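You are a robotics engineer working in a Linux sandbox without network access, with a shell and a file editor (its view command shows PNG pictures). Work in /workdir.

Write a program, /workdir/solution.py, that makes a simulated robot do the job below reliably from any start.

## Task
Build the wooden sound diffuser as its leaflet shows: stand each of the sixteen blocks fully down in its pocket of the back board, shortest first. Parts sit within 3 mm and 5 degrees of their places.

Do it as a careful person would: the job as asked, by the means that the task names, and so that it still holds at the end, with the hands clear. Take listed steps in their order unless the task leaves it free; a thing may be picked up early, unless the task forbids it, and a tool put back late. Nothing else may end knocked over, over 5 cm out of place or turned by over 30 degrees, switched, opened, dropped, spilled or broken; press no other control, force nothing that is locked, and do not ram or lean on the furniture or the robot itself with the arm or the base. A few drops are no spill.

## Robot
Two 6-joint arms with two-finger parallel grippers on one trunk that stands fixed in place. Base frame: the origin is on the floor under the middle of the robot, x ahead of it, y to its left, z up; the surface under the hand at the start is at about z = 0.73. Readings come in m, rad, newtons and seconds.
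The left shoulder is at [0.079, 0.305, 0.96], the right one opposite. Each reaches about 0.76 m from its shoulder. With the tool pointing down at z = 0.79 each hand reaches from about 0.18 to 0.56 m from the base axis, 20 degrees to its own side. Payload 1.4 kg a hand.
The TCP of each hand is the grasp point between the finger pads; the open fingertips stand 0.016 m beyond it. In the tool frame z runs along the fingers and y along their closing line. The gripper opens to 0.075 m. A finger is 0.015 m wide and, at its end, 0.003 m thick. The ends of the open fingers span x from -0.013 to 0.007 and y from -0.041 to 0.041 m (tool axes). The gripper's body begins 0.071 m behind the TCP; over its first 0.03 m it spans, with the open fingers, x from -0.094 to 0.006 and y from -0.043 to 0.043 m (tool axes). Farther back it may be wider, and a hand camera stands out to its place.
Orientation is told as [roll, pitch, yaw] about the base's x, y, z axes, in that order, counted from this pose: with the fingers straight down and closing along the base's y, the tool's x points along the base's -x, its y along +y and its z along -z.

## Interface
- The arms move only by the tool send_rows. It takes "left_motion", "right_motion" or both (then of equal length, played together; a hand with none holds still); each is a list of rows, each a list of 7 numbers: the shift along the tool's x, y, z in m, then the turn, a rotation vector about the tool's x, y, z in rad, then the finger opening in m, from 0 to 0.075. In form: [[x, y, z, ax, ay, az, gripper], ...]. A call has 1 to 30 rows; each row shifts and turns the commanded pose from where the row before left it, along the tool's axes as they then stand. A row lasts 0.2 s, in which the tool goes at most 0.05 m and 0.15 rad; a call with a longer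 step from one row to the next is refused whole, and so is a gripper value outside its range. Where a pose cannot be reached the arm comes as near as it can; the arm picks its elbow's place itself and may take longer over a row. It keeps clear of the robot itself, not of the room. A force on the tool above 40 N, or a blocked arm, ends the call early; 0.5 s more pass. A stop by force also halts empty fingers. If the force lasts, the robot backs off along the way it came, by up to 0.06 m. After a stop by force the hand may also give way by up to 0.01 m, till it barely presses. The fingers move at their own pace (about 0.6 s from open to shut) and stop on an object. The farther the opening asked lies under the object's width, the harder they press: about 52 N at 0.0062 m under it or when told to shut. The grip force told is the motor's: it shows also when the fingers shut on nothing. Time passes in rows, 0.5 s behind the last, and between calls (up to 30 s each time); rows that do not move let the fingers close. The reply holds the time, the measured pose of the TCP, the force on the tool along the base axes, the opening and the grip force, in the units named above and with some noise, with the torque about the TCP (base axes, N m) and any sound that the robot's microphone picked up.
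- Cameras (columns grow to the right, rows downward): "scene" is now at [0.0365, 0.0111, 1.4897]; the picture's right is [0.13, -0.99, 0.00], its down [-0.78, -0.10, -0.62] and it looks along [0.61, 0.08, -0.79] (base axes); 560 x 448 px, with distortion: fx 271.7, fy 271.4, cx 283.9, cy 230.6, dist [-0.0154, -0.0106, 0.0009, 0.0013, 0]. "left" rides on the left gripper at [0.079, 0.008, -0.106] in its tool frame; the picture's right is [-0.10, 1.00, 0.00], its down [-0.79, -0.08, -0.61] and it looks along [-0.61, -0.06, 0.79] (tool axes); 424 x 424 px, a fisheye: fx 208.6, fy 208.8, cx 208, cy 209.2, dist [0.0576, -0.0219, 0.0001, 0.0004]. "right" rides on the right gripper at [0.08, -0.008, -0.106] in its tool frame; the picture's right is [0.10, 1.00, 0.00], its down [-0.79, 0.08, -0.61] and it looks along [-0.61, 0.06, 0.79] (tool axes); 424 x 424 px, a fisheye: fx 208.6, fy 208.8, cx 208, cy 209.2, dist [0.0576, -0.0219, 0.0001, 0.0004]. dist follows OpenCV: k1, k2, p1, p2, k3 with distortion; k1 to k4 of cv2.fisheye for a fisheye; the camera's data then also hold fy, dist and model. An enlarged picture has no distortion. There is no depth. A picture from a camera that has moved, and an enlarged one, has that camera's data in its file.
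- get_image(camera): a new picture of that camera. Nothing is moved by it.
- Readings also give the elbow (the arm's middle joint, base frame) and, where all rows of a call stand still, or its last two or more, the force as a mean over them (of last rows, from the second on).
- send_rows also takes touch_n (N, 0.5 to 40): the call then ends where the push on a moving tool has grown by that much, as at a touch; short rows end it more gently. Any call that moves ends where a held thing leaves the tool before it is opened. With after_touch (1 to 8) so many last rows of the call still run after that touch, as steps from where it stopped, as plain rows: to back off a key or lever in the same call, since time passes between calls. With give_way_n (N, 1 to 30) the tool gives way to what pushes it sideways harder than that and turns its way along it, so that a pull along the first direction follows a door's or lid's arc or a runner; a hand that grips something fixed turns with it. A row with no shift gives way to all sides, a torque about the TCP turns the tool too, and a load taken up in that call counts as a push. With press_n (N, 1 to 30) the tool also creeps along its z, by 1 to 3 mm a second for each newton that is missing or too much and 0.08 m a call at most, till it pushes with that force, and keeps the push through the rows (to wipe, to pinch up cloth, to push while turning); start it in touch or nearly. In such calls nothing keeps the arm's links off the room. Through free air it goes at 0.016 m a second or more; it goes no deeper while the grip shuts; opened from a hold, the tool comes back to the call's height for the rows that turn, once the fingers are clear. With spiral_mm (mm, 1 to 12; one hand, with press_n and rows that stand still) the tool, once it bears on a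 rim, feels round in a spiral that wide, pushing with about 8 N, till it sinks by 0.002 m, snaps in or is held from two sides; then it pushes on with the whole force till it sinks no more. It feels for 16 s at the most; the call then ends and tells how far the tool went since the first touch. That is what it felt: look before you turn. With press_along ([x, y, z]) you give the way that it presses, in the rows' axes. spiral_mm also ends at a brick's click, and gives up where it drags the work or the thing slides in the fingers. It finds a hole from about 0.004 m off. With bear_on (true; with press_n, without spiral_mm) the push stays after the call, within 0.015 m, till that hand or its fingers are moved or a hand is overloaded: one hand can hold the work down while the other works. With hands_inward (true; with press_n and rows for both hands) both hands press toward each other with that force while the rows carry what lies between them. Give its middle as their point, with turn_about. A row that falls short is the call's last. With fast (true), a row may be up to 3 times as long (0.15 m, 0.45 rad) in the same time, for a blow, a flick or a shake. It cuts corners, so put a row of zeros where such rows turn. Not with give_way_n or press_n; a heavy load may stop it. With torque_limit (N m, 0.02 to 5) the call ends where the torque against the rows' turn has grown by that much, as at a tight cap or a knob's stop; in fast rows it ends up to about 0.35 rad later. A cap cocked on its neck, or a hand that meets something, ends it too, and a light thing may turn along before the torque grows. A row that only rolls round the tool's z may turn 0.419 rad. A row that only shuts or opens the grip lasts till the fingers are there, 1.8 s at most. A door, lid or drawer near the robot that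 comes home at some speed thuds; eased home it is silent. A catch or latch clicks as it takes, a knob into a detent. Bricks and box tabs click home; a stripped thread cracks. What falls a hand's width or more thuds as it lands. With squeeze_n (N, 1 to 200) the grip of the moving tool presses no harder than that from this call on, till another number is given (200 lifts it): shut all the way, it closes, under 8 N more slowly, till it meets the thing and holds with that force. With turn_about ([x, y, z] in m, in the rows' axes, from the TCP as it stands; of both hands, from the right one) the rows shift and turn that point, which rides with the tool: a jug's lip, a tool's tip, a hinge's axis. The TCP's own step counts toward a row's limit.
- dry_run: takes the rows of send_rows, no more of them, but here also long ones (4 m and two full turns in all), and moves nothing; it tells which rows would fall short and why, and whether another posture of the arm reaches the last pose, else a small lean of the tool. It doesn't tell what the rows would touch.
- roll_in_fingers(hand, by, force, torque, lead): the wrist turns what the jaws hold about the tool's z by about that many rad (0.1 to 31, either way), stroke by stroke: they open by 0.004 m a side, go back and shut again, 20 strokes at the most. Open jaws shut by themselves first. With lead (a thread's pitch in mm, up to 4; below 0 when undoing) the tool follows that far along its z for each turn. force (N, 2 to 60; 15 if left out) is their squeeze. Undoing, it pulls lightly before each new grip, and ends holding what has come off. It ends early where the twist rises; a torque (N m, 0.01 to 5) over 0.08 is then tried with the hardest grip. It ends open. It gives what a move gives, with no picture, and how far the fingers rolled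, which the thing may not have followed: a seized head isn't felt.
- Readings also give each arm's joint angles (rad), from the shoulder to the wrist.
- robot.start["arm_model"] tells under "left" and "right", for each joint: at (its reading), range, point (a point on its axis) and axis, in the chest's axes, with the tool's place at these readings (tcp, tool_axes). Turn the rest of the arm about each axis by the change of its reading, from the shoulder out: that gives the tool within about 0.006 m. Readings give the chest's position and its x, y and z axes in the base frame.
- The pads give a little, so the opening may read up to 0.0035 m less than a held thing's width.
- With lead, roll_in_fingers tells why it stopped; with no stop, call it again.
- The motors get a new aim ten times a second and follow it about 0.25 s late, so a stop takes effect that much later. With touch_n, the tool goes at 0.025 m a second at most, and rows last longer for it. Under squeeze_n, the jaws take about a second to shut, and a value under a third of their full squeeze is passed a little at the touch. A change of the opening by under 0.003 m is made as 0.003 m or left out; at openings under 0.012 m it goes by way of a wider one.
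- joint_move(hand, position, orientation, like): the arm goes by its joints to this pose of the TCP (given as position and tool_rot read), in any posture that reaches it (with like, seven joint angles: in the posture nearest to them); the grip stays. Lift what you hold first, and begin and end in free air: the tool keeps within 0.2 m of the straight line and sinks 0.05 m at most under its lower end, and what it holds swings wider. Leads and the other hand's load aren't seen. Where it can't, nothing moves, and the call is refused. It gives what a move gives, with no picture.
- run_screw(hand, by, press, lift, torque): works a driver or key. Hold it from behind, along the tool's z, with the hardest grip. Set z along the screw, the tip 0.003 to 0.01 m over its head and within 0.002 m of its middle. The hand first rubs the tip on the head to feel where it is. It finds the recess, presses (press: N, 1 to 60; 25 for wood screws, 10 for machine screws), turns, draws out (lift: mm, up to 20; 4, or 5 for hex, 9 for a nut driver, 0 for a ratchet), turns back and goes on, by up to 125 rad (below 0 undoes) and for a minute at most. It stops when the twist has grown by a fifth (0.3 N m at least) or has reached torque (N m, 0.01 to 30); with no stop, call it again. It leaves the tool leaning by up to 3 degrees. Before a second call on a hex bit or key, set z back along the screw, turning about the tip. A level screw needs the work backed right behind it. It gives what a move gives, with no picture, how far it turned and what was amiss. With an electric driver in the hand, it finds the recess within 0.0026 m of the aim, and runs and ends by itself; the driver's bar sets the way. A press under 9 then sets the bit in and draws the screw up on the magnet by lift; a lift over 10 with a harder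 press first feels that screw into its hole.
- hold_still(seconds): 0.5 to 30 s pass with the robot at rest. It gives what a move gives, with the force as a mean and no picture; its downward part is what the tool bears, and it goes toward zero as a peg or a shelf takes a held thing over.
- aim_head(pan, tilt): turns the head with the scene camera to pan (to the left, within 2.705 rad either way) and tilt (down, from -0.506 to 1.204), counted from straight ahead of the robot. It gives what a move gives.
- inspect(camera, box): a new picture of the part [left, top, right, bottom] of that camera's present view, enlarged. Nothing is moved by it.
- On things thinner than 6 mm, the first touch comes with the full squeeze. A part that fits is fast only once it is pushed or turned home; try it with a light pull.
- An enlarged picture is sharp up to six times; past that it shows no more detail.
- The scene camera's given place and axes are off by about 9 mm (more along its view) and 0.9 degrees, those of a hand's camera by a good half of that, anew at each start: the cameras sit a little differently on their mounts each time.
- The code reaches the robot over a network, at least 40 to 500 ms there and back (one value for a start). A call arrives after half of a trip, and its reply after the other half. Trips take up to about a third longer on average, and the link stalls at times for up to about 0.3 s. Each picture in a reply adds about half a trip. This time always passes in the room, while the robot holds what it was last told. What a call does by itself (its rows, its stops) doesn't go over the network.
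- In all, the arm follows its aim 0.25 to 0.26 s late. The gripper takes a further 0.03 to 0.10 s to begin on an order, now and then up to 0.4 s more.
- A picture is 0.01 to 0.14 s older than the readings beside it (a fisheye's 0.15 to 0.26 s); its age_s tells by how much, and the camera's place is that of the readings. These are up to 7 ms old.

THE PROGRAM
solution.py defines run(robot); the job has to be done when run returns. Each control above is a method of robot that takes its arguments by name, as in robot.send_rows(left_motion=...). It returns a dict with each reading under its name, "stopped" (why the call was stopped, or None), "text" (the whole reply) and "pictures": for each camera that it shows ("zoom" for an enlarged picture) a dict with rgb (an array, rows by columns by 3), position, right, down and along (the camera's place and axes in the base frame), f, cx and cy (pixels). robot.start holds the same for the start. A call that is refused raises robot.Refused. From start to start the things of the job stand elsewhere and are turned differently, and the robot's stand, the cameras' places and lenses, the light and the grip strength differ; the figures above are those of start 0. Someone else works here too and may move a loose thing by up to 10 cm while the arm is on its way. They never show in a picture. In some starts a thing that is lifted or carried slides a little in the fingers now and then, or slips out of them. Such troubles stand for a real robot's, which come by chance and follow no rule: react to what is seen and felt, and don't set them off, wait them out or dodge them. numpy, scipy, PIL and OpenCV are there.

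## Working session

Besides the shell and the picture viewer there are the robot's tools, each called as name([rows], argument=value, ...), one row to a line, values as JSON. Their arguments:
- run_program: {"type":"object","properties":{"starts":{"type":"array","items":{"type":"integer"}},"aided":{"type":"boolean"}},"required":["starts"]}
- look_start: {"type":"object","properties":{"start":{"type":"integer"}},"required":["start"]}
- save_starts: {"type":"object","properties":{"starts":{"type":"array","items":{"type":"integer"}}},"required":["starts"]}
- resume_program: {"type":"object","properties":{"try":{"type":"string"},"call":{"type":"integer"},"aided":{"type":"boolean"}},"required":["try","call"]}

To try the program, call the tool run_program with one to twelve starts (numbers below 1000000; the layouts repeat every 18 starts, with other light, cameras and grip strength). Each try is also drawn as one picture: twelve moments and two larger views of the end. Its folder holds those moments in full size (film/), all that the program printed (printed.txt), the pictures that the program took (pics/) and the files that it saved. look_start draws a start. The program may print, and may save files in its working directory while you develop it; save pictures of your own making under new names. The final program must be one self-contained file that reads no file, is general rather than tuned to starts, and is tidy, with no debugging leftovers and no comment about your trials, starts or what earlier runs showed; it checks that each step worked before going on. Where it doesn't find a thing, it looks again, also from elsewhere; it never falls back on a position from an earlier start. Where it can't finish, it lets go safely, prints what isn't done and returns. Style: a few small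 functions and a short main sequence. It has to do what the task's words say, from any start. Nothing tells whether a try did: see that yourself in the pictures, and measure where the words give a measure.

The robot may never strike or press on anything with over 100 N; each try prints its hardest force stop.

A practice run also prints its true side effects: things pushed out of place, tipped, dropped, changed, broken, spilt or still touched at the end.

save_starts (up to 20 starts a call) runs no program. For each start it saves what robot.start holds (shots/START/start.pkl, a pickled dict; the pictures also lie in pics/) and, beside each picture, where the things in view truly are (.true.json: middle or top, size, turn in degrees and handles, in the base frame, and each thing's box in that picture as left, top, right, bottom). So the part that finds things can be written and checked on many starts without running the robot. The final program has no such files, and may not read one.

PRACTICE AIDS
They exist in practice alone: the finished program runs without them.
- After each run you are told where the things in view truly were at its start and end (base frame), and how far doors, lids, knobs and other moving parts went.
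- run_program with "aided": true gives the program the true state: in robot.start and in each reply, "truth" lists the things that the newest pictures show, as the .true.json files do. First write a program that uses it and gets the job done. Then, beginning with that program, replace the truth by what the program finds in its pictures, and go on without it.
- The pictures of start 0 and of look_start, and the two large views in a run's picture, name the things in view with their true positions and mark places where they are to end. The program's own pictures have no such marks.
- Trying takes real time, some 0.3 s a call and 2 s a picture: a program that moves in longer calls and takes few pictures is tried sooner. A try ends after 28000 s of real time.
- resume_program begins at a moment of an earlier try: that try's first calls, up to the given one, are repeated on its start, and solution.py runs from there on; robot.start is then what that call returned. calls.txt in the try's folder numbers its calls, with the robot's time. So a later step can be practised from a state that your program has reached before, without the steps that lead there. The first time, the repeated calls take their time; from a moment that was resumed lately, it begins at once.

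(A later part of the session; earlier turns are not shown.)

```bash
cd /workdir && cat src/e_arm.py src/f_plan.py
```

```text
# ---------------------------------------------------------------- the arms

LINKS = np.array([(0, 0, 0), (0.02, 0, 0), (0, 0, 0.264), (0.245, 0, 0.06), (0, 0, -0.074), (0, 0, 0)])
AXES = np.eye(3)[[2, 1, 1, 1, 0, 2]]
TOOL = frame((-0.044, 0, -0.1663)) @ DOWN
LIMITS = np.array([(-1.7, -1.53, -0.95, -3.1, -1.53, -2.05), (1.7, 2.05, 1.48, -0.035, 1.53, 2.05)])
FRICTION = np.array((0.008, 0.017, 0.014, 0.010, 0.009, 0.010))
WRIST_LEAD = np.array((0, 0, 0, 0.55, 0.55, 0.55))
APPROACH, SHOULDER = np.array((0, 0, 0, -1, 1, 1)), np.eye(6)[1]
FINGER = np.array([(0.016, -0.009, 0.003), (0.002, -0.018, 0.005), (-0.016, -0.033, 0.010),
                   (-0.030, -0.053, 0.018), (-0.045, -0.080, 0.032), (-0.070, -0.097, 0.036)])  # z, back, thickness
FINGER_LINES = np.array([[(6, 0, 15.5), (-4.5, 0, 15.5)], [(-4.5, 0, 15.5), (-16, 0, 3.5)],
                         [(-16, 0, 3.5), (-23, 0, -6)], [(7, 6.3, -7), (7, 2.6, 13.5)],
                         [(7, 11, -21), (7, 6.3, -7)]]) / 1000
PALM = Box(frame((-0.044, 0, -0.085)), np.array((0.052, 0.045, 0.025)))


def pointing(point, yaw, lean):
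    """A tool pose that points down, leaning forward by so many degrees."""
    return frame(point, (0, 0, np.radians(yaw))) @ frame(turn=(0, -np.radians(lean), 0)) @ DOWN


@functools.lru_cache(64)
def hand_points(gap):
    """Points all over the fingers, the palm and the camera, in the tool's frame."""
    z = np.r_[np.arange(0.016, -0.03, -0.005), np.arange(-0.034, -0.071, -0.009)]
    back, thick = (np.interp(-z, -FINGER[:, 0], FINGER[:, i]) for i in (1, 2))
    fingers = [np.c_[0.0075 + share * (back - 0.0075), side * (gap / 2 + face * thick), z]
               for side, face, share in grid((-1, 1), (0, 1), np.linspace(0, 1, 5))]
    palm = apply(PALM.pose, grid(np.linspace(-1, 1, 6), np.linspace(-1, 1, 5), (-1, 1)) * PALM.half)
    camera = grid(np.linspace(0.072, 0.106, 3), np.linspace(-0.024, 0.024, 4), (-0.109, -0.141))
    stalk = grid((0.02, 0.037, 0.055), (-0.015, 0.015), [-0.12])
    return np.concatenate([*fingers, palm, camera, stalk])


def hand_boxes(pose, gap):
    """Boxes that hold the fingers and the palm: what hides the table from the hand's camera."""
    boxes = [Box(frame(((back + 0.008) / 2, side * (gap + thick) / 2, (front + z) / 2)),
                 np.array((0.008 - back, thick + 0.001, front - z)) / 2)
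             for (front, _, _), (z, back, thick) in zip(FINGER, FINGER[1:]) for side in (-1, 1)]
    return [Box(pose @ box.pose, box.half) for box in boxes + [PALM]]


class Arm(Camera):
    """One arm. Its joints' offsets are learnt from pictures and their friction from readings."""

    def __init__(self, robot, name):
        super().__init__(robot, name)
        self.side = 1 if name == "left" else -1
        self.root = np.array((0.06, 0.3 * self.side, 0.96))
        self.home = pointing((0.27, 0.45, 1.0), 20, 0) if name == "left" else pointing((0.25, -0.52, 1.0), -30, 0)
        self.errors, self.doubt = np.zeros(9), np.diag(np.r_[[0.025] * 6, [0.015] * 3] ** 2)
        self.bias, self.friction = np.zeros(6), FRICTION
        self.read(robot.start)
        self.aims, self.opening, self.held = self.angles, 0.075, None
        self.mount = inv(self.pose) @ View(self.lens).pose
        self.failures = []  # tool poses at which something went wrong

    def forward(self, angles):
        pose = frame(self.root)
        for i in range(6):
            pose = pose @ frame(LINKS[i], np.multiply.outer(angles[..., i], AXES[i]))
        return pose @ TOOL

    def inverse(self, poses, least_elbow=-np.pi):
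        wrist = poses @ inv(TOOL)
        x, y, z = np.moveaxis(wrist[..., :3, 3] - self.root, -1, 0)
        swing = np.arctan2(y, x)
        turn = yawed(-swing) @ wrist
        pitch = np.arctan2(turn[..., 0, 2], turn[..., 2, 2])
        out, up = np.hypot(x, y) - 0.02 + 0.074 * np.sin(pitch), z + 0.074 * np.cos(pitch)
        upper, fore = norm(LINKS[2]), norm(LINKS[3])
        kink = np.arctan2(LINKS[3, 0], LINKS[3, 2])
        bend = np.arccos(np.clip((out ** 2 + up ** 2 - upper ** 2 - fore ** 2) / (2 * upper * fore), -1, 1))
        bend = np.maximum(bend, least_elbow + kink)
        shoulder = np.arctan2(out, up) - np.arctan2(fore * np.sin(bend), upper + fore * np.cos(bend))
        elbow = bend - kink
        return np.stack([swing, shoulder, elbow, pitch - shoulder - elbow,
                         -np.arcsin(turn[..., 1, 2].clip(-1, 1)), np.arctan2(turn[..., 1, 0], turn[..., 1, 1])], -1)

    def pose_at(self, angles):
        """Where the tool truly is at these readings."""
        return frame(self.errors[6:]) @ self.forward(angles + self.errors[:6])

    def angles_for(self, poses, least_elbow=-np.pi):
        return self.inverse(frame(-self.errors[6:]) @ poses, least_elbow + self.errors[2]) - self.errors[:6]

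    @property
    def pose(self):
        return self.pose_at(self.angles)

    @property
    def eye(self):
        return self.pose @ self.mount

    def rates(self, point):
        """How a point that rides with the tool shifts and turns as each joint turns."""
        moves = self.pose_at(self.angles + 1e-5 * np.eye(6)) @ inv(self.pose)
        return np.array([np.r_[apply(move, point) - point, twist(move)[3:]] for move in moves]).T / 1e-5

    def learn(self, pose):
        """Takes in where a picture has shown the tool to be."""
        self.doubt += np.diag(np.r_[[0.004] * 6, [0.0005] * 3] ** 2)
        for _ in range(2):
            rates = np.c_[self.rates(self.pose[:3, 3]), np.eye(6, 3)]
            miss = np.r_[(pose - self.pose)[:3, 3], twist(pose @ inv(self.pose))[3:]]
            noise = np.diag(np.repeat((1e-4, 5e-4), 3) ** 2)
            gain = self.doubt @ rates.T @ inv(rates @ self.doubt @ rates.T + noise)
            self.errors += gain @ miss
        self.doubt -= gain @ rates @ self.doubt

    def read(self, reply):
        turn = Rotation.from_euler("xyz", reply[self.name + "_tool_rot"]).as_rotvec()
        self.angles = self.inverse(frame(reply[self.name + "_position"], turn) @ DOWN)
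        self.gap = reply[self.name + "_finger_gap"]
        _T[0], self.reply = reply["time"], reply  #DBG

    def rows(self, aims):
        """Rows that take the commanded pose through these joint angles."""
        rows, start = [], self.forward(self.aims)
        for goal in self.forward(np.array(aims)):
            step = twist(inv(start) @ goal)
            for left in range(int(max(norm(step[:3]) / 0.049, norm(step[3:]) / 0.148)) + 1, 0, -1):
                step = twist(inv(start) @ goal) / left
                start = start @ frame(step[:3], step[3:])
                rows.append([*map(float, step), float(self.opening)])
        return rows

    def send(self, aims):
        rows, self.aims = self.rows(aims), aims[-1]
        dropped = spill(self, rows)  #DBG
        for first in range(0, len(rows), 30):
            reply = self.robot.send_rows(**{self.name + "_motion": rows[first:first + 30]})
            self.read(reply)
            if "short" in reply["text"]: dbg("SHORT", [l for l in reply["text"].splitlines() if "short" in l][0][:200])  #DBG
            if reply["stopped"]:
                self.reset()
                raise Mishap(reply["stopped"])
        if dropped: raise Mishap("test drop")  #DBG

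    def reset(self):
        """Makes the commanded pose known again after a call that ended early."""
        self.aims, pose = self.angles, self.forward(self.angles)
        turn = Rotation.from_matrix((pose @ DOWN)[:3, :3]).as_euler("xyz")
        self.read(self.robot.joint_move(hand=self.name, position=pose[:3, 3].tolist(), orientation=turn.tolist()))

    def drive(self, path, rest):
        """Goes through joint angles, a row for each, leading each joint by what its friction holds it back."""
        moves = np.diff([self.angles, *path], axis=0)
        senses = np.sign(moves) * (abs(moves) > 1e-4)
        aims = path + self.bias + self.friction * senses + WRIST_LEAD * np.r_[moves[1:], np.zeros((1, 6))]
        self.send([*aims] + [aims[-1]] * rest)
        if VERBOSE: dbg("drive", self.name, len(aims), "err mm", (self.pose - self.pose_at(path[-1]))[:3, 3] * 1e3, "mrad", (self.angles - path[-1]) * 1e3, "sense", senses[-1], "lag", (aims[-1] - self.angles) * 1e3)  #DBG
        return senses[-1], path[-1] - self.angles

    def follow(self, corners, speed, rest=2):
        """Goes through these joint angles at an even speed."""
        corners = np.array([self.angles, *corners])
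        poses = self.forward(corners)
        steps = np.array([twist(step) for step in inv(poses[:-1]) @ poses[1:]])
        way = np.r_[0, np.cumsum(np.maximum(norm(steps[:, :3], axis=1), 0.3 * norm(steps[:, 3:], axis=1)) + 1e-9)]
        marks = np.r_[min(way[-1] / 9, 0.001), np.linspace(0, way[-1], int(way[-1] / (0.2 * speed)) + 2)[1:]]
        senses, miss = self.drive(np.array([np.interp(marks, way, joint) for joint in corners.T]).T, rest)
        if rest and abs(miss).max() < 0.025:
            lesson = 0.2 * miss.clip(-0.006, 0.006) * abs(senses)
            self.bias += lesson
            self.friction = np.clip(self.friction + senses * lesson, FRICTION / 2, FRICTION * 1.7)

    def holds(self):
        return bool(self.held) and WIDTH - 0.003 < self.gap < 2 * abs(self.held.pose[1, :3]) @ self.held.half + 0.002

    def reach(self, poses):
        return np.clip(self.angles_for(poses, LIMITS[0, 2] + 0.02), LIMITS[0] + 0.02, LIMITS[1] - 0.02)

    def slide(self, pose, speed, rest=2):
        """Goes to a pose along a straight line."""
        start, shares = self.pose, np.linspace(0, 1, 7)[1:, None]
        step = twist(inv(start) @ pose) * shares
        self.follow(self.reach(start @ frame(step[:, :3], step[:, 3:])), speed, rest)

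    def trim(self, miss, within):
        """Clears a miss in x, y and yaw by the wrist alone. Joints stick, so each try backs off and comes again."""
        aims = self.angles + self.bias
        aims += (self.aims - aims) * (0.5, 1, 0.5, 0, 0, 0) + self.friction * APPROACH
        stroke = APPROACH * (2 * FRICTION + 0.013)
        for attempt in range(8):
            error, point = miss()
            if VERBOSE: dbg("trim miss", error * 1e3)  #DBG
            if norm(error * (1, 1, 0.03)) < within * (1 + attempt / 5):
                break
            turns = np.linalg.solve(self.rates(point)[[0, 1, 5], 3:], error).clip(-0.06, 0.06)
            aims[3:] += turns * (1 if attempt < 2 else 0.7)
            self.send([aims + share * stroke for share in (-1, -1, -1, 0.45, -0.3, -0.3, -0.3)])
        dbg("trim", attempt, miss()[0] * 1e3)  #DBG

    def grip(self, opening):
        self.opening = opening
        self.drive([self.angles], 4)

    def boxes(self, held=True):
        """The hand and what it holds."""
        load = [Box(self.pose @ self.held.pose, self.held.half + 0.002)] if self.held and held else []
        return hand_boxes(self.pose, self.gap) + load


# ---------------------------------------------------------------- planning

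Move = namedtuple("Move", "cost arm block grasp width goal pocket")
TURNS = frame(turn=Rotation.create_group("O").as_rotvec())
SAME_STANCE = TURNS[abs(TURNS[:, 2, 2]) > 0.9]
LEANS = np.radians([-50, -45, -40, -35, -25, -15, -5, 3, 10, 15, 20, 25, 30, 35, 40, 45, 50, 55])
FINGERS = hand_points(WIDTH)[:, 2] > -0.059
DIAGONAL, COMFORT = 0.055, 4.2


def grasps(block, width):
    """Tool poses at which the fingers hold a block from above, by two faces or two edges, and a cost for each."""
    poses, costs = [], []
    turns = TURNS if width == WIDTH else yawed(np.pi / 4) @ SAME_STANCE
    for turn in turns[(block.pose @ turns)[:, 2, 2] > 0.55]:
        half = abs(turn[:3, :3].T) @ block.half
        shifts = (0.02 - half[0], 0, half[0] - 0.02) if half[0] > half[1] + 0.001 else [0]
        for lean, depth, shift in grid(LEANS, (0.014, 0.024) if abs(2 * half[1] - width) < 0.002 else (), shifts):
            pad = half[2] - depth + 0.008 * (np.cos(lean) + abs(np.sin(lean)))
            poses.append(turn @ frame((shift, 0, pad), (0, -lean, 0)) @ DOWN @ frame((0, 0, -0.008)))
            costs.append(3 * (lean - 0.2) ** 2 + 0.004 / depth + 10 * abs(shift) + 2 * (width != WIDTH))
    poses = np.reshape(poses, (-1, 4, 4))
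    clear = ~inside(apply(poses, hand_points(width)[~FINGERS]), Box(np.eye(4), block.half + 0.008)).any(1)
    return poses[clear], np.array(costs)[clear]


def spare(angles):
    """How far the joints are from their limits."""
    return np.minimum(angles - LIMITS[0], LIMITS[1] - angles).min(-1)


def body_shortfall(arm, angles):
    """How far the hand would have to rise to be clear of the robot's plate and shoulder, as read and in truth."""
    poses = arm.forward(np.array([angles, angles + arm.errors[:6]]))
    x, y, z = np.moveaxis(apply(poses, hand_points(DIAGONAL)), -1, 0)
    plate = x < PLATE_EDGE + np.where(z > PLATE_UNDERSIDE, 0.004, -0.02)
    return (np.where(np.hypot(x - arm.root[0], y - arm.root[1]) < 0.045, 1.0, PLATE_TOP * plate) - z).max((0, -1))


def backed(poses, rise):
    """Where the hand comes down from: higher up in the plane of its fingers, and clear of the robot's plate."""
    way = np.multiply.outer(np.clip(15 * (0.22 - poses[..., 0, 3]), 0, 0.6), (1, 0, 0)) + (0, 0, 1)
    way -= (way * poses[..., :3, 1]).sum(-1, keepdims=True) * poses[..., :3, 1]
    return frame(rise * way / way[..., 2:]) @ poses


def room(poses, terrain, width, part=slice(None)):
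    """The widest margin that the hand, or a part of it, keeps from everything with its fingers opened by as much."""
    margins, free = np.zeros(len(poses)), np.arange(len(poses))
    for margin, heights in zip(MARGINS, terrain):
        hand = hand_points(min(width + 2 * margin, 0.075))[part]
        free = free[shortfall(apply(poses[free], hand), heights) < -0.002 - margin / 8]
        margins[free] = margin
    return margins


def blind(arm, poses):
    """Whether the robot's plate hides each pose's place from the hand's camera on the way down."""
    eyes, spots = (backed(poses, 0.035) @ arm.mount)[:, :3, 3], poses[:, :3, 3]
    share = np.clip((eyes[:, 2] - PLATE_TOP) / (eyes[:, 2] - spots[:, 2]), 0, 1)
    return eyes[:, 0] + share * (spots[:, 0] - eyes[:, 0]) < PLATE_EDGE + 0.005


def effort(arm, poses, terrain, width, rise=0.07):
    """A cost for coming down to each pose from so high; endless where the arm can't."""
    costs = np.full(len(poses), np.inf)
    able = np.nonzero(poses[:, 2, 2] < -0.5)[0]
    if len(able):
        angles = arm.angles_for(np.array([backed(poses[able], share * rise) for share in (0, 0.4, 1)]))
        slack = spare(angles).min(0)
        near = (slack > 0.04) & (poses[able, 0, 3] < 0.34)
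        if near.any():
            slack[near] *= body_shortfall(arm, angles[:, near]).max(0) < 0
        able, slack = able[slack > 0.04], slack[slack > 0.04]
    if len(able):
        with np.errstate(divide="ignore"):
            costs[able] = (0.008 / room(poses[able], terrain, width)) ** 2 + 0.03 / slack + 6 * blind(arm, poses[able])
    for failure in arm.failures:
        costs += 1.5 * (norm((poses - failure)[:, :3] * (1, 1, 1, 15), axis=(1, 2)) < 0.4)
    return costs


def easiest(arm, block, holds, width, taking, goal, terrain):
    """The best of these holds for bringing a block to a goal, any way round."""
    ends = goal @ SAME_STANCE
    poses = (ends[:, None] @ holds).reshape(-1, 4, 4)
    costs = effort(arm, poses, terrain, width, max(0.07, 0.02 + HEIGHTS[block.kind])).reshape(len(ends), -1) + taking
    end, hold = np.unravel_index(costs.argmin(), costs.shape)
    return Move(costs.min(), arm, block, holds[hold], width, ends[end], None)


def moves(arms, world, block, goals, width=WIDTH):
    """For each goal the easiest way to bring the block there with one grip."""
    best = [Move(np.inf, None, block, None, width, goal, None) for goal in goals]
    terrain, (holds, base) = world.terrain(block), grasps(block, width)
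    for arm in arms:
        taking = base + effort(arm, block.pose @ holds, terrain, width)
        able = np.isfinite(taking)
        for i, goal in enumerate(goals if able.any() else ()):
            if taking.min() < best[i].cost:
                move = easiest(arm, block, holds[able], width, taking[able], goal, terrain)
                best[i] = move if move.cost < best[i].cost else best[i]
    return best


def placements(arms, world, blocks):
    """A move into a pocket for each of these blocks of one kind, with the pockets shared out for the best."""
    others = stamp(world.ground.copy(), [b for b in world.loose if all(b is not block for block in blocks)])
    pockets = [pocket for pocket in world.vacant(blocks[0].kind)
               if shortfall(apply(world.board, POCKETS[pocket] + BLOCK_SHELL * (0.021, 0.021, 0)), others) < 0.002]
    table = [moves(arms, world, block, [world.seat(pocket).pose for pocket in pockets]) for block in blocks]
    costs = np.array([[min(move.cost, 99) for move in row] for row in table])
    return [table[i][j]._replace(pocket=pockets[j]) for i, j in zip(*linear_sum_assignment(costs))]


def free_places(world, block, stances):
    """Poses in which a block could be set down on the table, at the most open spots."""
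    empty = np.uint8(world.relief(block) < TABLE + 0.003)
    clearance = CELL * cv2.distanceTransform(empty, cv2.DIST_L2, 5) * world.field
    places = []
    while len(places) < 10 and clearance.max() > norm((stances[0, :2, :3] * block.half).sum(1)) + 0.006:
        row, column = np.unravel_index(clearance.argmax(), MAP_SHAPE)
        cv2.circle(clearance, (int(column), int(row)), int(0.05 / CELL), 0, -1)
        spot = frame((*MAP_CORNER + CELL * np.array((row, column)), 0))
        places.append([on_table(block._replace(pose=spot @ stance)).pose for stance in stances])
    return places


def relays(arms, world, block, stances, width=WIDTH):
    """For each free spot the easiest way to set the block down there, the best first."""
    goals = [pose for place in free_places(world, block, stances) for pose in place]
    options = moves(arms, world, block, goals, width)
    spots = [options[first:first + len(stances)] for first in range(0, len(options), len(stances))]
    return sorted((move for move in (min(spot, key=cost_of) for spot in spots) if move.arm), key=cost_of)


def cost_of(move):
    return move.cost


def imagined(world, move):
    """The world as it would be after a block was set down."""
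    after = copy.copy(world)
    after.forget(move.block)
    after.loose.append(move.block._replace(pose=move.goal))
    return after


def set_aside(arms, world, block):
    """Ways to stand a block on a free spot, or else to lay it down where it can be stood up afterward."""
    options = relays(arms, world, block, UPRIGHT[::3])
    if not options or options[0].cost > COMFORT:
        options = sorted(options + relays(arms, world, block, UPRIGHT[::3], DIAGONAL), key=cost_of)
    if options:
        return options
    for move in relays(arms, world, block, LYING[::3]):
        after = imagined(world, move)
        upright = [on_table(block._replace(pose=frame(move.goal[:3, 3]) @ stance)).pose for stance in UPRIGHT[::3]]
        standing = min(map(cost_of, moves(arms, after, after.loose[-1], upright)))
        options.append(move._replace(cost=move.cost + min(standing, 20)))
    return sorted(options, key=cost_of)


def nearest_rest(arm, world):
    """The handiest way to set down the block that a hand holds, upright if possible."""
    block, terrain = arm.held._replace(pose=arm.pose @ arm.held.pose), world.terrain()
    places = free_places(world, block, UPRIGHT[::3]) + free_places(world, block, LYING[::3])
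    move = min((easiest(arm, block, inv(arm.held.pose)[None], round(arm.gap, 3),
                        5 * norm((goal - block.pose)[:2, 3]) - 4 * abs(goal[2, 2]), goal, terrain)
                for place in places for goal in place), key=cost_of, default=None)
    if move is None or move.cost == np.inf:
        raise Mishap("there is no free place for the block")
    return move


def in_the_way(arms, world, block):
    """The loose blocks that the hand would meet at the best grip on this one."""
    bare, others = copy.copy(world), [other for other in world.loose if other is not block]
    bare.loose = []
    holds, costs = grasps(block, WIDTH)
    costs += np.min([effort(arm, block.pose @ holds, bare.terrain(), WIDTH) for arm in arms], axis=0)
    points = apply(block.pose @ holds, hand_points(WIDTH + 2 * MARGINS[3]))
    met = np.array([shortfall(points, stamp(np.zeros(MAP_SHAPE), grown([other], MARGINS[3]))) > 0 for other in others])
    return list(itertools.compress(others, met[:, (costs + 2.5 * met.sum(0)).argmin()] if others else ()))


def detours(arms, world, due):
    """Ways to set a due block or one that is in the way down elsewhere, costed with what is left to do then."""
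    queue = list(due)
    for rank, block in enumerate(queue):
        options = set_aside(arms, world, block)
        if rank < len(due) or not options or options[0].cost > COMFORT:
            queue += [other for other in in_the_way(arms, world, block) if all(other is not b for b in queue)]
        for move in options if rank < len(due) else options[:4]:
            after = imagined(world, move)
            left = [other for other in after.loose if other.kind == due[0].kind]
            later = min(map(cost_of, placements(arms, after, left)), default=np.inf)
            if later > COMFORT:
                hindrance = min(len(in_the_way(arms, after, other)) or 5 for other in left)
                later = min(later, 3 + 3 * hindrance + 10 * (hindrance == 5))
            yield move._replace(cost=move.cost + later)


def next_move(arms, world, patience):
    """Fallen blocks go first, then the shortest ones, by way of the table if need be. None if nothing can go."""
    kind = min(block.kind for block in world.loose)
    for block in sorted((block for block in world.loose if not is_flat(block)), key=lambda block: -block.pose[2, 3]):
        options = [move for move in placements(arms, world, [block]) if block.kind == kind and move.cost < COMFORT]
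        options = options or set_aside(arms, world, block)
        if options:
            return min(options, key=cost_of)
    due = [block for block in world.loose if block.kind == kind]
    options = [move for move in placements(arms, world, due) if move.arm]
    if not options or patience and min(map(cost_of, options)) > COMFORT:
        options += detours(arms, world, due)
    return min(options, key=cost_of, default=None)
```

```bash
cd /workdir && cat src/g_look.py src/h_act.py src/z_main.py dev/dbg.py
```

```text
# ---------------------------------------------------------------- getting about

CLEARANCE, CRUISE = 0.015, 0.85


def travel(arm, world, goal):
    """Crosses to a pose or above it. A held block stays low, so that it can't fall far, and climbs where it must."""
    heights, points = world.terrain()[-1], hand_points(max(arm.gap, arm.opening))
    if arm.held:
        points = np.r_[points, apply(arm.held.pose, BLOCK_SHELL * arm.held.half)]

    def lack(angles, heights):
        return np.maximum(shortfall(apply(arm.pose_at(angles), points), heights), body_shortfall(arm, angles) - 0.008)

    line = np.linspace(arm.angles, arm.reach(goal), 41)
    poses, floor = arm.pose_at(line), heights if arm.held else np.maximum(heights, CRUISE - CLEARANCE)
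    way = np.r_[0, np.cumsum(norm(np.diff(apply(poses, points), axis=0), axis=2).max(1))]
    lifts, path = np.zeros(len(line)), line
    for _ in range(8):
        needed = lack(path, floor) + CLEARANCE
        if needed.max() < 0.002:
            break
        lifts = (lifts + np.maximum(needed, 0) - abs(way - way[:, None])).max(1)
        path = arm.reach(raised(poses, lifts))
    if lack(path, heights).max() > -CLEARANCE / 2:
        raise Mishap("there is no free way for the hand")
    dbg("travel", arm.name, "lifts", lifts[::10] * 1e3, "tries", _, "lack %.1f" % (1e3 * lack(path, heights).max()))  #DBG
    if lifts[0] > 0.002:
        arm.slide(arm.pose_at(path[0]), 0.06, 0)
    arm.follow(path[1:], 0.1 if arm.held else 0.2)


def park(arms, world):
    for arm in arms:
        if norm((arm.pose - arm.home)[:3, 3]) > 0.08:
            travel(arm, world, arm.home)


# ---------------------------------------------------------------- looking

WIDE_LOOK, BOARD_LOOK = ((0.03, -0.04, 0.02), 150), ((0, 0, 0.03), 55)
CLOSE_LOOKS = (((0.03, 0.12, 0.015), 105), ((0.03, -0.17, 0.015), 105))
SWEEPS = (((0.3, 0.16, 0.94), -70, 0), ((0.26, 0.3, 0.94), -30, 0), ((0.45, 0.14, 0.94), -20, 15),
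          ((0.45, 0.3, 0.94), 0, 15), ((0.36, 0.32, 0.96), 50, 5))


def look(arm, world, target, size, spread=0.015, needed=True):
    """A picture from the hand, set right by what is known to be in it. The arm learns from it where it is."""
    view = arm.picture(target, size)
    before, view.score = arm.pose, 0  #DBG
    known = view.register(*world.landmarks(view, arm.boxes()), target, spread)
    dbg("look", arm.name, "score %.2f" % view.score, "fix", deg(twist(inv(before) @ view.pose @ inv(arm.mount))).round(1))  #DBG
    show(view, world, arm)  #DBG
    if known:
        arm.learn(view.pose @ inv(arm.mount))
    elif needed:
        raise Mishap("the hand's camera does not show what was expected")
    return view


def locate_board(head):
    """Finds the board with the head's camera and sets that camera's pose and colours right by it."""
    head.gains = 1
    board = find_board(head.picture((0.43, -0.03, RIM), 130), (0.42, -0.02), 0.2, np.radians(np.arange(-44, 45, 4)))
    if board is not None:
        view = head.picture(board[:3, 3], 55)
        board = find_board(view, board[:2, 3], 0.01, [twist(board)[5]])
    if board is None:
        raise Mishap("the board is not to be seen")
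    head.gains, eye = balance(view, board), head.eye[:3, 3]
    view.rgb *= head.gains
    board = label_in_front(view, board)
    level = frame(eye + (board[:3, 3] - eye) * (RIM - eye[2]) / (board[2, 3] - eye[2])) @ yawed(twist(board)[5])
    dbg("board", deg(twist(board)), deg(twist(level)), head.gains)  #DBG
    head.eye = level @ inv(board) @ head.eye
    return level


def discover(head):
    """Finds the board, the leaflet and its pattern, the blocks and what else stands near."""
    board = locate_board(head)
    view = head.picture(board[:3, 3] + (0.3, 0, 0.1), 90)
    leaflet = find_leaflet(view, board)
    if leaflet is None:
        raise Mishap("the leaflet is not to be seen")
    world = World(board, leaflet)
    for offset, size in (*CLOSE_LOOKS, WIDE_LOOK):
        wide = head.picture(world.point(offset), size)
        world.search(wide, [])
    world.pattern = read_map(view, leaflet, world.blocks())
    world.ground = np.maximum(world.ground, clutter_heights(wide, world))
    world.field = hull([block.pose[:2, 3] for block in world.loose] + [(0.24, board[1, 3] + y) for y in (-0.17, 0.17)])
    dbg("discovered", len(world.loose), world.pattern)  #DBG
    show(wide, world)  #DBG
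    return world


def calibrate(arm, world):
    """Finds from a look at the board where the fingers are in the hand's camera and where the hand truly is."""
    for yaw, lean, rise in ((40, 15, 0.17), (25, 20, 0.19), (55, 10, 0.18)):
        travel(arm, world, pointing(world.point((0.02, 0, rise)), -yaw * arm.side, lean))
        view = arm.picture(apply(arm.pose, np.array((0, 0, 0.06))), 125)
        lines, shifts = pieces(FINGER_LINES + (0, arm.gap / 2, 0), 4), np.arange(-0.02, 0.021, 0.002)
        fingers, score = view.locate(np.r_[lines, lines * (1, -1, 1)], arm.pose @ frame(grid(shifts, shifts, shifts)),
                                     np.repeat((0.006, 0.001), 3), 0.003)
        board = find_board(view, world.board[:2, 3], 0.06, np.linspace(-0.1, 0.1, 5) + twist(world.board)[5])
        dbg("calibrate", arm.name, score, deg(twist(inv(arm.pose) @ fingers)), board is not None and deg(twist(inv(world.board) @ board)))  #DBG
        if score > 0.7 and board is not None:
            arm.mount, arm.gains = inv(fingers) @ view.pose, arm.gains * balance(view, board)
            arm.learn(world.board @ inv(board) @ fingers)
            look(arm, world, world.point(0), 125)
            if not world.pattern:
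                view = look(arm, world, world.point((0.2, -0.1, 0.02)), 120, needed=False)
                world.pattern = read_map(view, world.leaflet, world.blocks() + arm.boxes())
            return park([arm], world)
    raise Mishap(f"the {arm.name} hand's camera does not find the board")


def sweep(arms, world):
    """Looks for missing blocks with the hands' cameras, where the head's can't see."""
    for ((x, y, z), yaw, lean), arm in itertools.product(SWEEPS, arms):
        if world.lacking():
            park([other for other in arms if other is not arm], world)
            travel(arm, world, pointing((x, y * arm.side + world.board[1, 3], z), yaw * arm.side, lean))
            view = look(arm, world, apply(arm.pose, np.array((-0.05, 0, 0.17))), 165, needed=False)
            for stances in (UPRIGHT, LYING):
                world.search(view, arm.boxes(), stances)
            world.search_fallen(arm, view, arm.boxes())
            dbg("swept", arm.name, x, y, world.lacking())  #DBG
    park(arms, world)


def survey(head, arms, world):
    """Brings what is known up to date, and looks ever harder for blocks that are not where they were."""
    wide = head.picture(world.point(WIDE_LOOK[0]), WIDE_LOOK[1])
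    world.follow(wide, [], 0.004)
    world.review(head.picture(world.point(BOARD_LOOK[0]), BOARD_LOOK[1]), [])
    missing = world.lacking(), min([block.kind for block in world.loose], default=None)
    if world.lacking() and missing != world.sought:
        for view in [head.picture(world.point(offset), size) for offset, size in CLOSE_LOOKS] + [wide]:
            for stances in (UPRIGHT, LYING):
                world.search(view, [], stances)
        world.search_fallen(head, wide, [], head.before)
        sweep(arms, world)
        world.sought = world.lacking(), min([block.kind for block in world.loose], default=None)
    if not world.lacking():
        head.before = wide
    dbg("survey", len(world.seated), len(world.loose), world.lacking(), audit(world))  #DBG
    show(wide, world)  #DBG


# ---------------------------------------------------------------- taking and placing

SLIPS = grid(np.arange(-12, 13), [0], np.arange(-9, 22), [0], np.arange(-240, 241, 30), [0]) / 1000
NUDGES = 0.0018 * np.array([(0, 0, 0), (0, 0, 0), (0, 0, 0), (1, 0, 0), (-1, 0, 0), (0, 1, 0), (0, -1, 0)])


def offset(pose, goal):
    """How far a pose is from a goal in x, y and yaw, and the point at which that holds."""
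    return np.r_[(goal - pose)[:2, 3], twist(goal @ inv(pose))[5]], pose[:3, 3]


def follow_block(arm, world, block, size):
    """Looks at a loose block from above and gives it as it stands now."""
    world.follow(look(arm, world, block.pose[:3, 3], size), arm.boxes())
    for other in world.loose:
        if other.kind == block.kind and norm((other.pose - block.pose)[:3, 3]) < 0.02:
            return other
    raise Mishap("the block is no longer where it was")


def approach(arms, world, move):
    """Brings the hand above the block. Gives the move again, changed if the closer look calls for it."""
    for _ in range(3):
        travel(move.arm, world, backed(move.block.pose @ move.grasp, 0.05))
        block = follow_block(move.arm, world, move.block, 120)
        if effort(move.arm, (block.pose @ move.grasp)[None], world.terrain(block))[0] < move.cost + 3:
            return move._replace(block=block)
        move = moves([move.arm], world, block, [move.goal])[0]._replace(pocket=move.pocket)
        dbg("REPLANNED", move.cost)  #DBG
        if move.arm is None:
            break
    raise Mishap("there is no room for the hand")


def measure_held(arm, world, doubt):
    """Finds in the hand's picture how the block sits between the fingers, and whether it has slid."""
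    if not arm.holds():
        raise Mishap("the block is not between the fingers")
    view = arm.picture(apply(arm.pose, np.array((0, 0, 0.02))), 78)
    block = arm.held._replace(pose=arm.pose @ arm.held.pose)
    edges = apply(arm.held.pose, outline(view, block, world.boxes() + arm.boxes(False)))
    slack = np.array((doubt, 0.0001, doubt, 0.001, 3 * doubt, 0.002))
    kept = view.locate(edges, arm.pose[None], slack, 4 * doubt)
    slips = arm.pose @ frame(SLIPS[:, :3], SLIPS[:, 3:])
    slid = view.locate(edges, slips, slack + (0.001, 0, 0.001, 0, 0.01, 0), 0.001)
    pose = slid[0] if slid[1] > kept[1] + 0.3 else kept[0]
    dbg("held kept %.2f" % kept[1], deg(twist(inv(arm.pose) @ kept[0]))[::2].round(1), "slid %.2f" % slid[1], deg(twist(inv(arm.pose) @ slid[0]))[::2].round(1), "SLID" * int(pose is slid[0]))  #DBG
    show(view, world, arm, [apply(pose, edges)])  #DBG
    arm.held = arm.held._replace(pose=inv(arm.pose) @ pose @ arm.held.pose)


def pick(arm, world, block, grasp):
    """Takes a block by its top and lifts it a little."""
    margin = max(room((block.pose @ grasp)[None], world.terrain(block), FINGERS)[0], MARGINS[0])
    arm.opening = WIDTH + 2 * margin + 0.002
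    arm.slide(backed(block.pose @ grasp, 0.035), 0.05)
    block = follow_block(arm, world, block, 100)
    goal = block.pose @ grasp
    arm.trim(lambda: offset(arm.pose, backed(goal, (arm.pose - goal)[2, 3])), 0.0004 + margin / 8)
    arm.slide(goal, 0.03)
    dbg("margin", margin, "at grasp", deg(twist(inv(goal) @ arm.pose)).round(1))  #DBG
    if norm((arm.pose - goal)[:3, 3]) > 0.009:
        raise Mishap("the fingers do not get down beside the block")
    arm.grip(0.0)
    if not arm.holds():
        raise Mishap("the fingers do not hold the block")
    world.forget(block)
    miss = twist(inv(arm.pose) @ goal) * (1, 0, 1, 0, 1, 0)
    arm.held = block._replace(pose=frame(miss[:3], miss[3:]) @ inv(grasp))
    arm.slide(backed(arm.pose, 0.03), 0.04)
    measure_held(arm, world, 0.0007 if is_flat(block) else 0.002)


def let_go(arm, world):
    """Opens the fingers as far as there is room and draws them off upward."""
    margin = np.clip(room(arm.pose[None], world.terrain(), FINGERS)[0], 0.003, 0.008)
    arm.held = None
    arm.grip(min(max(arm.gap, WIDTH) + 2 * margin, 0.075))
    arm.slide(backed(arm.pose, 0.04), 0.03)


def land(arm, world, foot, mouth):
    """Lines the block's foot up with a pocket's mouth and lowers it by the shoulder alone. Tells if it is on it."""
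    def swing(rise):
        point = (arm.pose @ foot)[:3, 3]
        return SHOULDER * (rise + mouth[2, 3] - point[2]) / arm.rates(point)[2, 1]

    height = (arm.pose @ foot - mouth)[2, 3]
    if height > 0.035:
        arm.slide(raised(mouth @ inv(foot), height - 0.008), 0.02)
    arm.slide(arm.pose_at(arm.angles_for(mouth @ inv(foot)) + swing(0.006) - swing(0)), 0.03)
    if (arm.pose @ foot - mouth)[2, 3] > 0.015:
        dbg("HIGH", deg(twist(inv(mouth) @ arm.pose @ foot)))  #DBG
        return False
    look(arm, world, mouth[:3, 3], 100, 0.006, needed=False)
    arm.trim(lambda: offset(arm.pose_at(arm.angles + swing(-0.0007)) @ foot, mouth), 0.0004)
    hover = deg(twist(inv(mouth) @ arm.pose @ foot))  #DBG
    arm.send([arm.aims + share * swing(-0.005) for share in (0.3, 0.5, 0.7, 0.9, 1, 1)])
    dbg("hover", hover.round(1), "landed", deg(twist(inv(mouth) @ arm.pose @ foot))[:3].round(1))  #DBG
    return norm((arm.pose @ foot - mouth)[:2, 3]) < 0.0025 and (arm.pose @ foot - mouth)[2, 3] < 0.006


def insert(arm, world, goal):
    """Brings the held block down into its pocket. Where it meets the rim, that tells its true depth in the hand."""
    to_foot = inv(goal) @ frame(goal[:3, 3] - (0, 0, HEIGHTS[arm.held.kind] / 2))
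    mouth, doubt = raised(goal @ to_foot, POCKET_DEPTH), 0.0002
    travel(arm, world, raised(goal @ inv(arm.held.pose), POCKET_DEPTH + 0.022))
    for nudge in NUDGES:
        look(arm, world, mouth[:3, 3], 110)
        measure_held(arm, world, doubt)
        foot = arm.held.pose @ to_foot
        if land(arm, world, foot, mouth @ frame(nudge)):
            arm.drive(arm.reach(raised(arm.pose, np.linspace(-0.002, -0.018, 6))), 2)
            sunk = (mouth - arm.pose @ foot)[2, 3]
            dbg("PUSHED" if sunk > 0.008 else "RIM", deg(twist(inv(mouth) @ arm.pose @ foot)).round(1))  #DBG
            if sunk > 0.008 and arm.holds():
                return
            ray, doubt = foot[:3, 3] - arm.mount[:3, 3], 0.0007
            shift = ray * np.clip(sunk - 0.001, -0.004, 0.003) / (arm.pose[2, :3] @ ray)
            arm.held = arm.held._replace(pose=frame(shift) @ arm.held.pose)
        arm.slide(raised(arm.pose, max((mouth - arm.pose @ foot)[2, 3] + 0.022, 0.01)), 0.03)
    raise Mishap("the block does not go into its pocket")


def set_down(arm, world, goal):
    """Stands or lays the held block on the table."""
    block = arm.held._replace(pose=goal)
    travel(arm, world, raised(goal @ inv(arm.held.pose), 0.02))
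    look(arm, world, goal[:3, 3], 130, needed=False)
    measure_held(arm, world, 0.0004)
    for rise, speed in ((0.012, 0.04), (-0.007, 0.02)):
        arm.slide(raised(goal @ inv(arm.held.pose), rise), speed)
    dbg("set down", deg(twist(inv(goal) @ arm.pose @ arm.held.pose)).round(1))  #DBG
    if (arm.pose @ arm.held.pose - goal)[2, 3] > 0.012:
        raise Mishap("the block does not get down to the table")
    block = on_table(block._replace(pose=arm.pose @ arm.held.pose))
    let_go(arm, world)
    world.loose.append(block)


def carry_out(arms, world, move):
    """Takes a block and puts it into its pocket or onto the table. A grip that went wrong is avoided afterward."""
    arm = move.arm
    dbg("MOVE", NAMES[move.block.kind], arm.name, move.pocket, "%.1f" % move.cost, move.block.pose[:3, 3], "lean %.0f" % np.degrees(np.arcsin(-(move.goal @ move.grasp)[2, 0])))  #DBG
    try:
        move = approach(arms, world, move)
        pick(arm, world, move.block, move.grasp)
        arm.drop = _RNG.random() < SPILL  #DBG
        if move.pocket is None:
            return set_down(arm, world, move.goal)
        insert(arm, world, move.goal)
    except Mishap:
        arm.failures.append((move.goal if arm.held else move.block.pose) @ move.grasp)
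        raise
    let_go(arm, world)
    world.seated[move.pocket] = world.seat(move.pocket)


def clear(arms, world):
    """Sets down what a hand still holds, opens the fingers and takes both hands out of the way."""
    for arm in arms:
        if arm.held and arm.holds():
            move = nearest_rest(arm, world)
            try:
                set_down(arm, world, move.goal)
            except Mishap:
                arm.failures.append(move.goal @ move.grasp)
                raise
        elif arm.held or arm.opening < WIDTH:
            let_go(arm, world)
    park(arms, world)


# ---------------------------------------------------------------- the job

def prepare(head, arms):
    """Takes stock of the table and calibrates the hands. Where that fails, it looks again from another angle."""
    for arm in arms:
        arm.follow(arm.reach(arm.home)[None], 0.15)
    for pan, tilt in ((0, 1.0), (-0.15, 0.85), (0.15, 1.15)):
        world = None
        try:
            head.aim(pan, tilt)
            world = discover(head)
            for arm in arms:
                calibrate(arm, world)
            if world.pattern:
                return world
            print("The leaflet can't be read.")
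        except Mishap as mishap:
            print(f"Looking again: {mishap}.")
            if world:
                park(arms, world)


def build(robot, head, arms, world):
    """Moves one block after another, with a new look at the table before each."""
    asides = idle = 0
    for _ in range(70):
        try:
            clear(arms, world)
            survey(head, arms, world)
            move = next_move(arms, world, asides < 5) if world.loose else None
            idle = 0 if move else idle + 1
            if len(world.seated) == 16 or idle > 2:
                return
            if move:
                asides = asides + 1 if move.pocket is None else 0
                carry_out(arms, world, move)
            else:
                world.sought = None
        except (Mishap, robot.Refused) as mishap:
            print(f"Trying anew: {mishap}.")
            dbg("MISHAP", mishap)  #DBG
            state("m%d" % _N[0], world, arms)  #DBG


def run(robot):
    head, arms = Head(robot), [Arm(robot, name) for name in ("left", "right")]
    world = prepare(head, arms)
    if not world:
        return print("Not done: the kit was not made out, so no block was moved.")
    build(robot, head, arms, world)
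    clear(arms, world)
    empty = [f"{NAMES[kind]} {len(world.vacant(kind))}" for kind in range(4) if world.vacant(kind)]
    print("Not done: pockets still empty: " + ", ".join(empty) if empty else "All sixteen blocks are in their pockets.")
import pickle, time
np.set_printoptions(precision=2, suppress=True, linewidth=220)
VERBOSE, SPILL = False, 0.0
_LOG, _N, _T, _LAST = open("dbg.txt", "w"), [0], [0.0], {}


def dbg(*a):
    print("%.0f p%d" % (_T[0], _N[0]), *a, file=_LOG, flush=True)


def deg(t):
    return np.r_[t[:3] * 1e3, np.degrees(t[3:])]


def keep(camera, reply):
    _N[0] += 1
    _LAST.update(reply=reply, truth=reply.get("truth"))


def show(v, world, arm=None, extra=()):
    im = np.ascontiguousarray((255 * (v.rgb / 255.) ** 0.7).astype(np.uint8))
    items = [(world.landmarks(v, arm.boxes() if arm else [])[0], (0, 255, 0))] + [(e, (255, 0, 255)) for e in extra]
    for P, col in items:
        for a, b in v.pixels(P):
            cv2.line(im, tuple(int(x) for x in a * 16), tuple(int(x) for x in b * 16), col, 1, cv2.LINE_AA, 4)
    cv2.imwrite("v%03d.jpg" % _N[0], im[..., ::-1])


def state(tag, world, arms, **more):
    plain = lambda v: [plain(x) for x in v] if isinstance(v, (list, tuple)) else {k: plain(x) for k, x in v.items()} if isinstance(v, dict) else v
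    pickle.dump(dict(world=plain(vars(world)), arms=[plain({k: v for k, v in vars(a).items() if k not in ("robot", "reply")}) for a in arms], **more), open("st_%s.pkl" % tag, "wb"))


def audit(world):
    return ""


_RNG = np.random.default_rng()


def spill(arm, rows):
    if getattr(arm, "drop", False) and len(rows) > 5 and arm.held:
        arm.drop, arm.opening = False, 0.047
        for row in rows[int(_RNG.uniform(0.15, 1.0) * (len(rows) - 1)):]:
            row[6] = 0.047
        return True
```

```bash
cd /workdir && cat dev/b9.py; echo ------; cat dev/c1.py; echo ------; cat dev/h.py; echo -----; cat dev/c7.py; cat dev/build.py
```

```text
from h import *
TC=pickle.load(open('truecam.pkl','rb')); ims=[]; Ws={}
for s in (map(int,sys.argv[1:]) if sys.argv[1:] else range(18)):
    L=load(s); T=truth(s); B=TC[s][1]; t0=time.time()
    views=[View(L[i][2]) for i in (1,2,3,4)]
    for v in views: v.pose=TC[s][0]@v.pose
    W=World(B,find_leaflet(views[3],B))
    for v in (views[1],views[2],views[0]): W.update(v)
    errs=[];bad=[]
    for b in W.loose:
        d=min((norm(M[:2,3]-b.pose[:2,3]),abs((np.degrees(twist(inv(M)@b.pose)[5])+45)%90-45)) for k,M in T if k==b.kind)
        (errs if d[0]<.01 else bad).append(d if d[0]<.01 else (b.kind,b.pose[:2,3]))
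    t1=time.time(); W.ground=clutter_heights(views[0],W); t2=time.time(); H=W.terrain()
    print(s,len(W.loose),'maxerr',(np.max(errs,0)*[1e3,1]).round(1),bad,[(k,M[:2,3],[np.round(refit(v,make_block(k,M),W.boxes())[1:],2) for v in views[:3]]) for k,M in T if min(norm(M[:2,3]-b.pose[:2,3]) for b in W.loose)>.01],'%.1f %.1f %.1f'%(t1-t0,t2-t1,time.time()-t2))
    im=np.clip((H[0]-TABLE)/.14*255,0,255).astype(np.uint8); im=cv2.applyColorMap(im,cv2.COLORMAP_TURBO)[::-1,::-1]; ims.append(cv2.resize(im,None,fx=.75,fy=.75,interpolation=cv2.INTER_AREA))
    Ws[s]=W.ground,tuple(W.leaflet)
sheet('z',ims,5); pickle.dump(Ws,open('grounds.pkl','wb'))
------
from h import *
def play(W,arms,limit=30):
    out=[]; rel=0
    while W.loose and len(out)<limit:
        m=next_move(arms,W,rel<4)
        if m is None: out.append('STUCK'); break
        T=W.terrain(m.block); r=room(np.array([m.block.pose@m.grasp,m.goal@m.grasp]),T,m.width)*1e3
        tag='%s%s%d:%d/%d'%('POTD'[m.block.kind]+'x'*(m.width>WIDTH),m.arm.name[0],round(lean_of(m.goal@m.grasp)),*r)
        W.forget(m.block)
        if m.pocket is None: rel+=1; W.loose.append(m.block._replace(pose=m.goal)); out.append('[%s %.2f,%.2f>%.2f,%.2f%s c%.0f]'%(tag,*m.block.pose[:2,3],*m.goal[:2,3],'' if abs(m.goal[2,2])>.9 else ' lying',m.cost))
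        else: rel=0; W.seated[m.pocket]=W.seat(m.pocket); out.append(tag+('!%.0f'%m.cost if m.cost>4 else ''))
    return out
if __name__=='__main__':
  for s in map(int,sys.argv[1:]):
    W,arms=true_world(s); t0=time.time()
    print(s,' '.join(play(W,arms)),'%.0fs'%(time.time()-t0),flush=True)
------
import sys,glob,pickle,time,numpy as np,cv2
np.set_printoptions(precision=3,suppress=True,linewidth=200)
exec(''.join(open(f).read() for f in sorted(glob.glob('/workdir/src/[a-y]_*.py'))))
def load(s): return pickle.load(open(glob.glob(f'/workdir/runs/00[89]_start{s}/log.pkl')[0],'rb'))
def truth(s):
    import json
    T=json.load(open(f'/workdir/shots/{s}/pics/000_scene.true.json'))['things']+[t for l in load(s) for t in (l[3] or [])]
    out={}
    for t in T: out[tuple(t['centre'])]=(NAMES.index(t['name'].split()[0]),frame(t['centre'],(0,0,np.radians(t['yaw']))))
    return list(out.values())
def draw(v,items,sc=2):
    im=np.ascontiguousarray(cv2.resize((255*(v.rgb/255.)**0.7).astype(np.uint8),None,fx=sc,fy=sc,interpolation=cv2.INTER_CUBIC))
    for P,col in items:
        for a,b in (v.pixels(P)+0.5)*sc-0.5: cv2.line(im,tuple(int(x) for x in a*16),tuple(int(x) for x in b*16),col,1,cv2.LINE_AA,4)
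    return im[...,::-1]
def sheet(name,ims,cols):
    ims=list(ims); ims+=[ims[0]*0]*(-len(ims)%cols)
    cv2.imwrite(f'/workdir/dev/{name}.png',np.vstack([np.hstack(ims[i:i+cols]) for i in range(0,len(ims),cols)]))
def deg(t): return np.r_[t[:3]*1e3,np.degrees(t[3:])]
def dbg(*a): pass
_T=[0]; _LAST={}
def show(*a): pass
class Fake:
    def __init__(s,n): s.start=pickle.load(open(f'/workdir/shots/{n}/start.pkl','rb'))
def true_world(s):
    TC=pickle.load(open('/workdir/dev/truecam.pkl','rb')); g,leaf=pickle.load(open('/workdir/dev/grounds.pkl','rb'))[s]
    B=TC[s][1].copy(); B[2,3]=RIM; W=World(B,Box(*leaf)); W.ground=np.maximum(W.ground,g).astype(np.float32); W.loose=[make_block(k,M) for k,M in truth(s)]; W.pattern=['POTD'.index(c) for c in 'DOTPPTDOTPODODPT']
    W.field=hull([b.pose[:2,3] for b in W.loose])
    return W,[Arm(Fake(s),n) for n in ('left','right')]
def lean_of(P): return np.degrees(np.arcsin(np.clip(-P[2,0],-1,1)))
def pics(run):
    import json
    out=[None]
    for f in sorted(glob.glob(f'/workdir/runs/{run}/pics/*zoom.json'),key=lambda f:int(f.split('/')[-1].split('_')[0])):
        d=json.load(open(f)); d['rgb']=cv2.imread(f[:-4]+'png')[...,::-1]; out.append(d)
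    return out
def mount_of(p,name,s=0):
    A=Arm(Fake(s),name); v=View(p); v.pose=A.mount.copy(); sp=np.arange(-.02,.021,.002); L=pieces(FINGER_LINES+(0,.0375,0),4)
    pose,score=v.locate(np.r_[L,L*(1,-1,1)],frame(grid(sp,sp,sp)),np.repeat((.006,.001),3),.003)
    return inv(pose)@A.mount
-----
from h import *
# offline: travel feasibility for every planned move and sweep
class Sim(Arm):
    def follow(s,corners,speed,rest=2): s.log.append(np.array(corners)); s.angles=np.array(corners)[-1]
for s in map(int,sys.argv[1:]):
    W,_=true_world(s); arms=[Sim(Fake(s),n) for n in ('left','right')]; out=[]; rel=0
    for a in arms: a.log=[]; a.angles=a.reach(a.home)
    if s==int(sys.argv[1]):
        for ((x,y,z),yaw,lean),a in itertools.product(SWEEPS,arms):
            g=pointing((x,y*a.side+W.board[1,3],z),yaw*a.side,lean); travel(a,W,g); print(a.name,x,y,deg(twist(inv(g)@a.pose)).round(0),round(spare(a.angles),2))
        park(arms,W)
    t0=time.time()
    while W.loose:
        m=next_move(arms,W,rel<4); a=m.arm; a.opening=a.gap=.056
        try:
            travel(a,W,backed(m.block.pose@m.grasp,.05)); z1=a.pose[2,3]; l1=lean_of(a.pose)-lean_of(m.block.pose@m.grasp)
            W.forget(m.block); a.held=m.block._replace(pose=inv(m.grasp)); a.angles=a.reach(backed(m.block.pose@m.grasp,.03)); a.opening=0; a.gap=.039
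            travel(a,W,raised(m.goal@m.grasp,.0345 if m.pocket is not None else .02)); foot=(a.pose_at(a.log[-1])@a.held.pose)[:,2,3]-HEIGHTS[m.block.kind]/2
            e=norm((a.pose@a.held.pose-m.goal)[:2,3])
            out.append('%d%s/%d-%d%s'%(z1*1e3,'(%d)'%l1 if abs(l1)>1 else '',(foot.max()-TABLE)*1e3,(foot[-1]-TABLE)*1e3,'!%.0f'%(e*1e3) if e>.001 else ''))
            a.held=None; a.angles=a.reach(backed(m.goal@m.grasp,.04)); a.opening=a.gap=.056
            if m.pocket is None: rel+=1; W.loose.append(m.block._replace(pose=m.goal))
            else: rel=0; W.seated[m.pocket]=W.seat(m.pocket)
            park(arms,W)
        except Mishap as e: out.append('MISHAP %s'%e); print(a.name,bool(a.held),a.angles,a.pose[:3,3],a.reach(m.block.pose@m.grasp),a.reach(m.goal@m.grasp),m.block.pose[:3,3],m.goal[:3,3]); break
    print(s,' '.join(out),'%.0fs'%(time.time()-t0),flush=True)
import sys,glob
final='final' in sys.argv
extra=[a for a in sys.argv[1:] if a.endswith('.py')]
files=sorted(glob.glob('/workdir/src/[a-y]_*.py'))+(extra or sorted(glob.glob('/workdir/src/z_*.py')))
text=''.join(open(f).read() for f in files)
if final: text=''.join(l for l in text.splitlines(True) if not l.rstrip().endswith('#DBG'))
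else: text=text.replace('NAMES = (',open('/workdir/dev/dbg.py').read()+'\nNAMES = (',1)
compile(text,'solution.py','exec'); open('/workdir/solution.py','w').write(text); print(len(text.splitlines()),'lines')
```

```bash
cd /workdir/dev && sed -i 's/W.update(v)/W.search(v,[])/; s/W.ground=clutter_heights(views\[0\],W)/W.ground=np.maximum(W.ground,clutter_heights(views[0],W))/' b9.py && time python b9.py 2>&1 | cut -c1-200
```

```text
0 16 maxerr [1.  2.3] [] [] 5.1 0.3 0.0
1 16 maxerr [1.1 2.8] [] [] 5.5 0.3 0.0
2 16 maxerr [0.9 1.5] [] [] 5.3 0.3 0.0
3 16 maxerr [1.5 2.1] [] [] 3.4 0.3 0.0
4 14 maxerr [1.1 1.7] [] [(1, array([ 0.182, -0.228]), [array([0.73, 0.38]), array([0., 0.]), array([0.7 , 0.22])]), (1, array([ 0.185, -0.373]), [array([0.81, 0.41]), array([0., 0.]), array([0.77, 0.
5 16 maxerr [1.  2.5] [] [] 4.5 0.3 0.0
6 16 maxerr [1.2 1.3] [] [] 4.4 0.3 0.0
7 16 maxerr [1.4 2.2] [] [] 4.8 0.3 0.0
8 16 maxerr [1.1 1.5] [] [] 5.3 0.4 0.0
9 16 maxerr [1.1 2.5] [] [] 3.8 0.3 0.0
10 16 maxerr [1.  2.2] [] [] 3.6 0.3 0.0
11 16 maxerr [1.3 3.6] [] [] 3.8 0.4 0.0
12 16 maxerr [1.1 1.9] [] [] 4.1 0.5 0.0
13 16 maxerr [1.3 2.2] [] [] 5.7 0.5 0.0
14 16 maxerr [1.2 2. ] [] [] 4.8 0.4 0.0
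15 15 maxerr [1.6 2. ] [] [(1, array([ 0.189, -0.258]), [array([0.84, 0.5 ]), array([0., 0.]), array([0., 0.])])] 5.8 0.3 0.0
16 16 maxerr [1.1 1.6] [] [] 4.8 0.3 0.0
17 15 maxerr [1.2 3.2] [] [(0, array([0.199, 0.214]), [array([0.8 , 0.53]), array([0.76, 0.44]), array([0., 0.])])] 6.3 0.3 0.0
real	1m32.667s
user	2m43.277s
sys	0m1.924s
```

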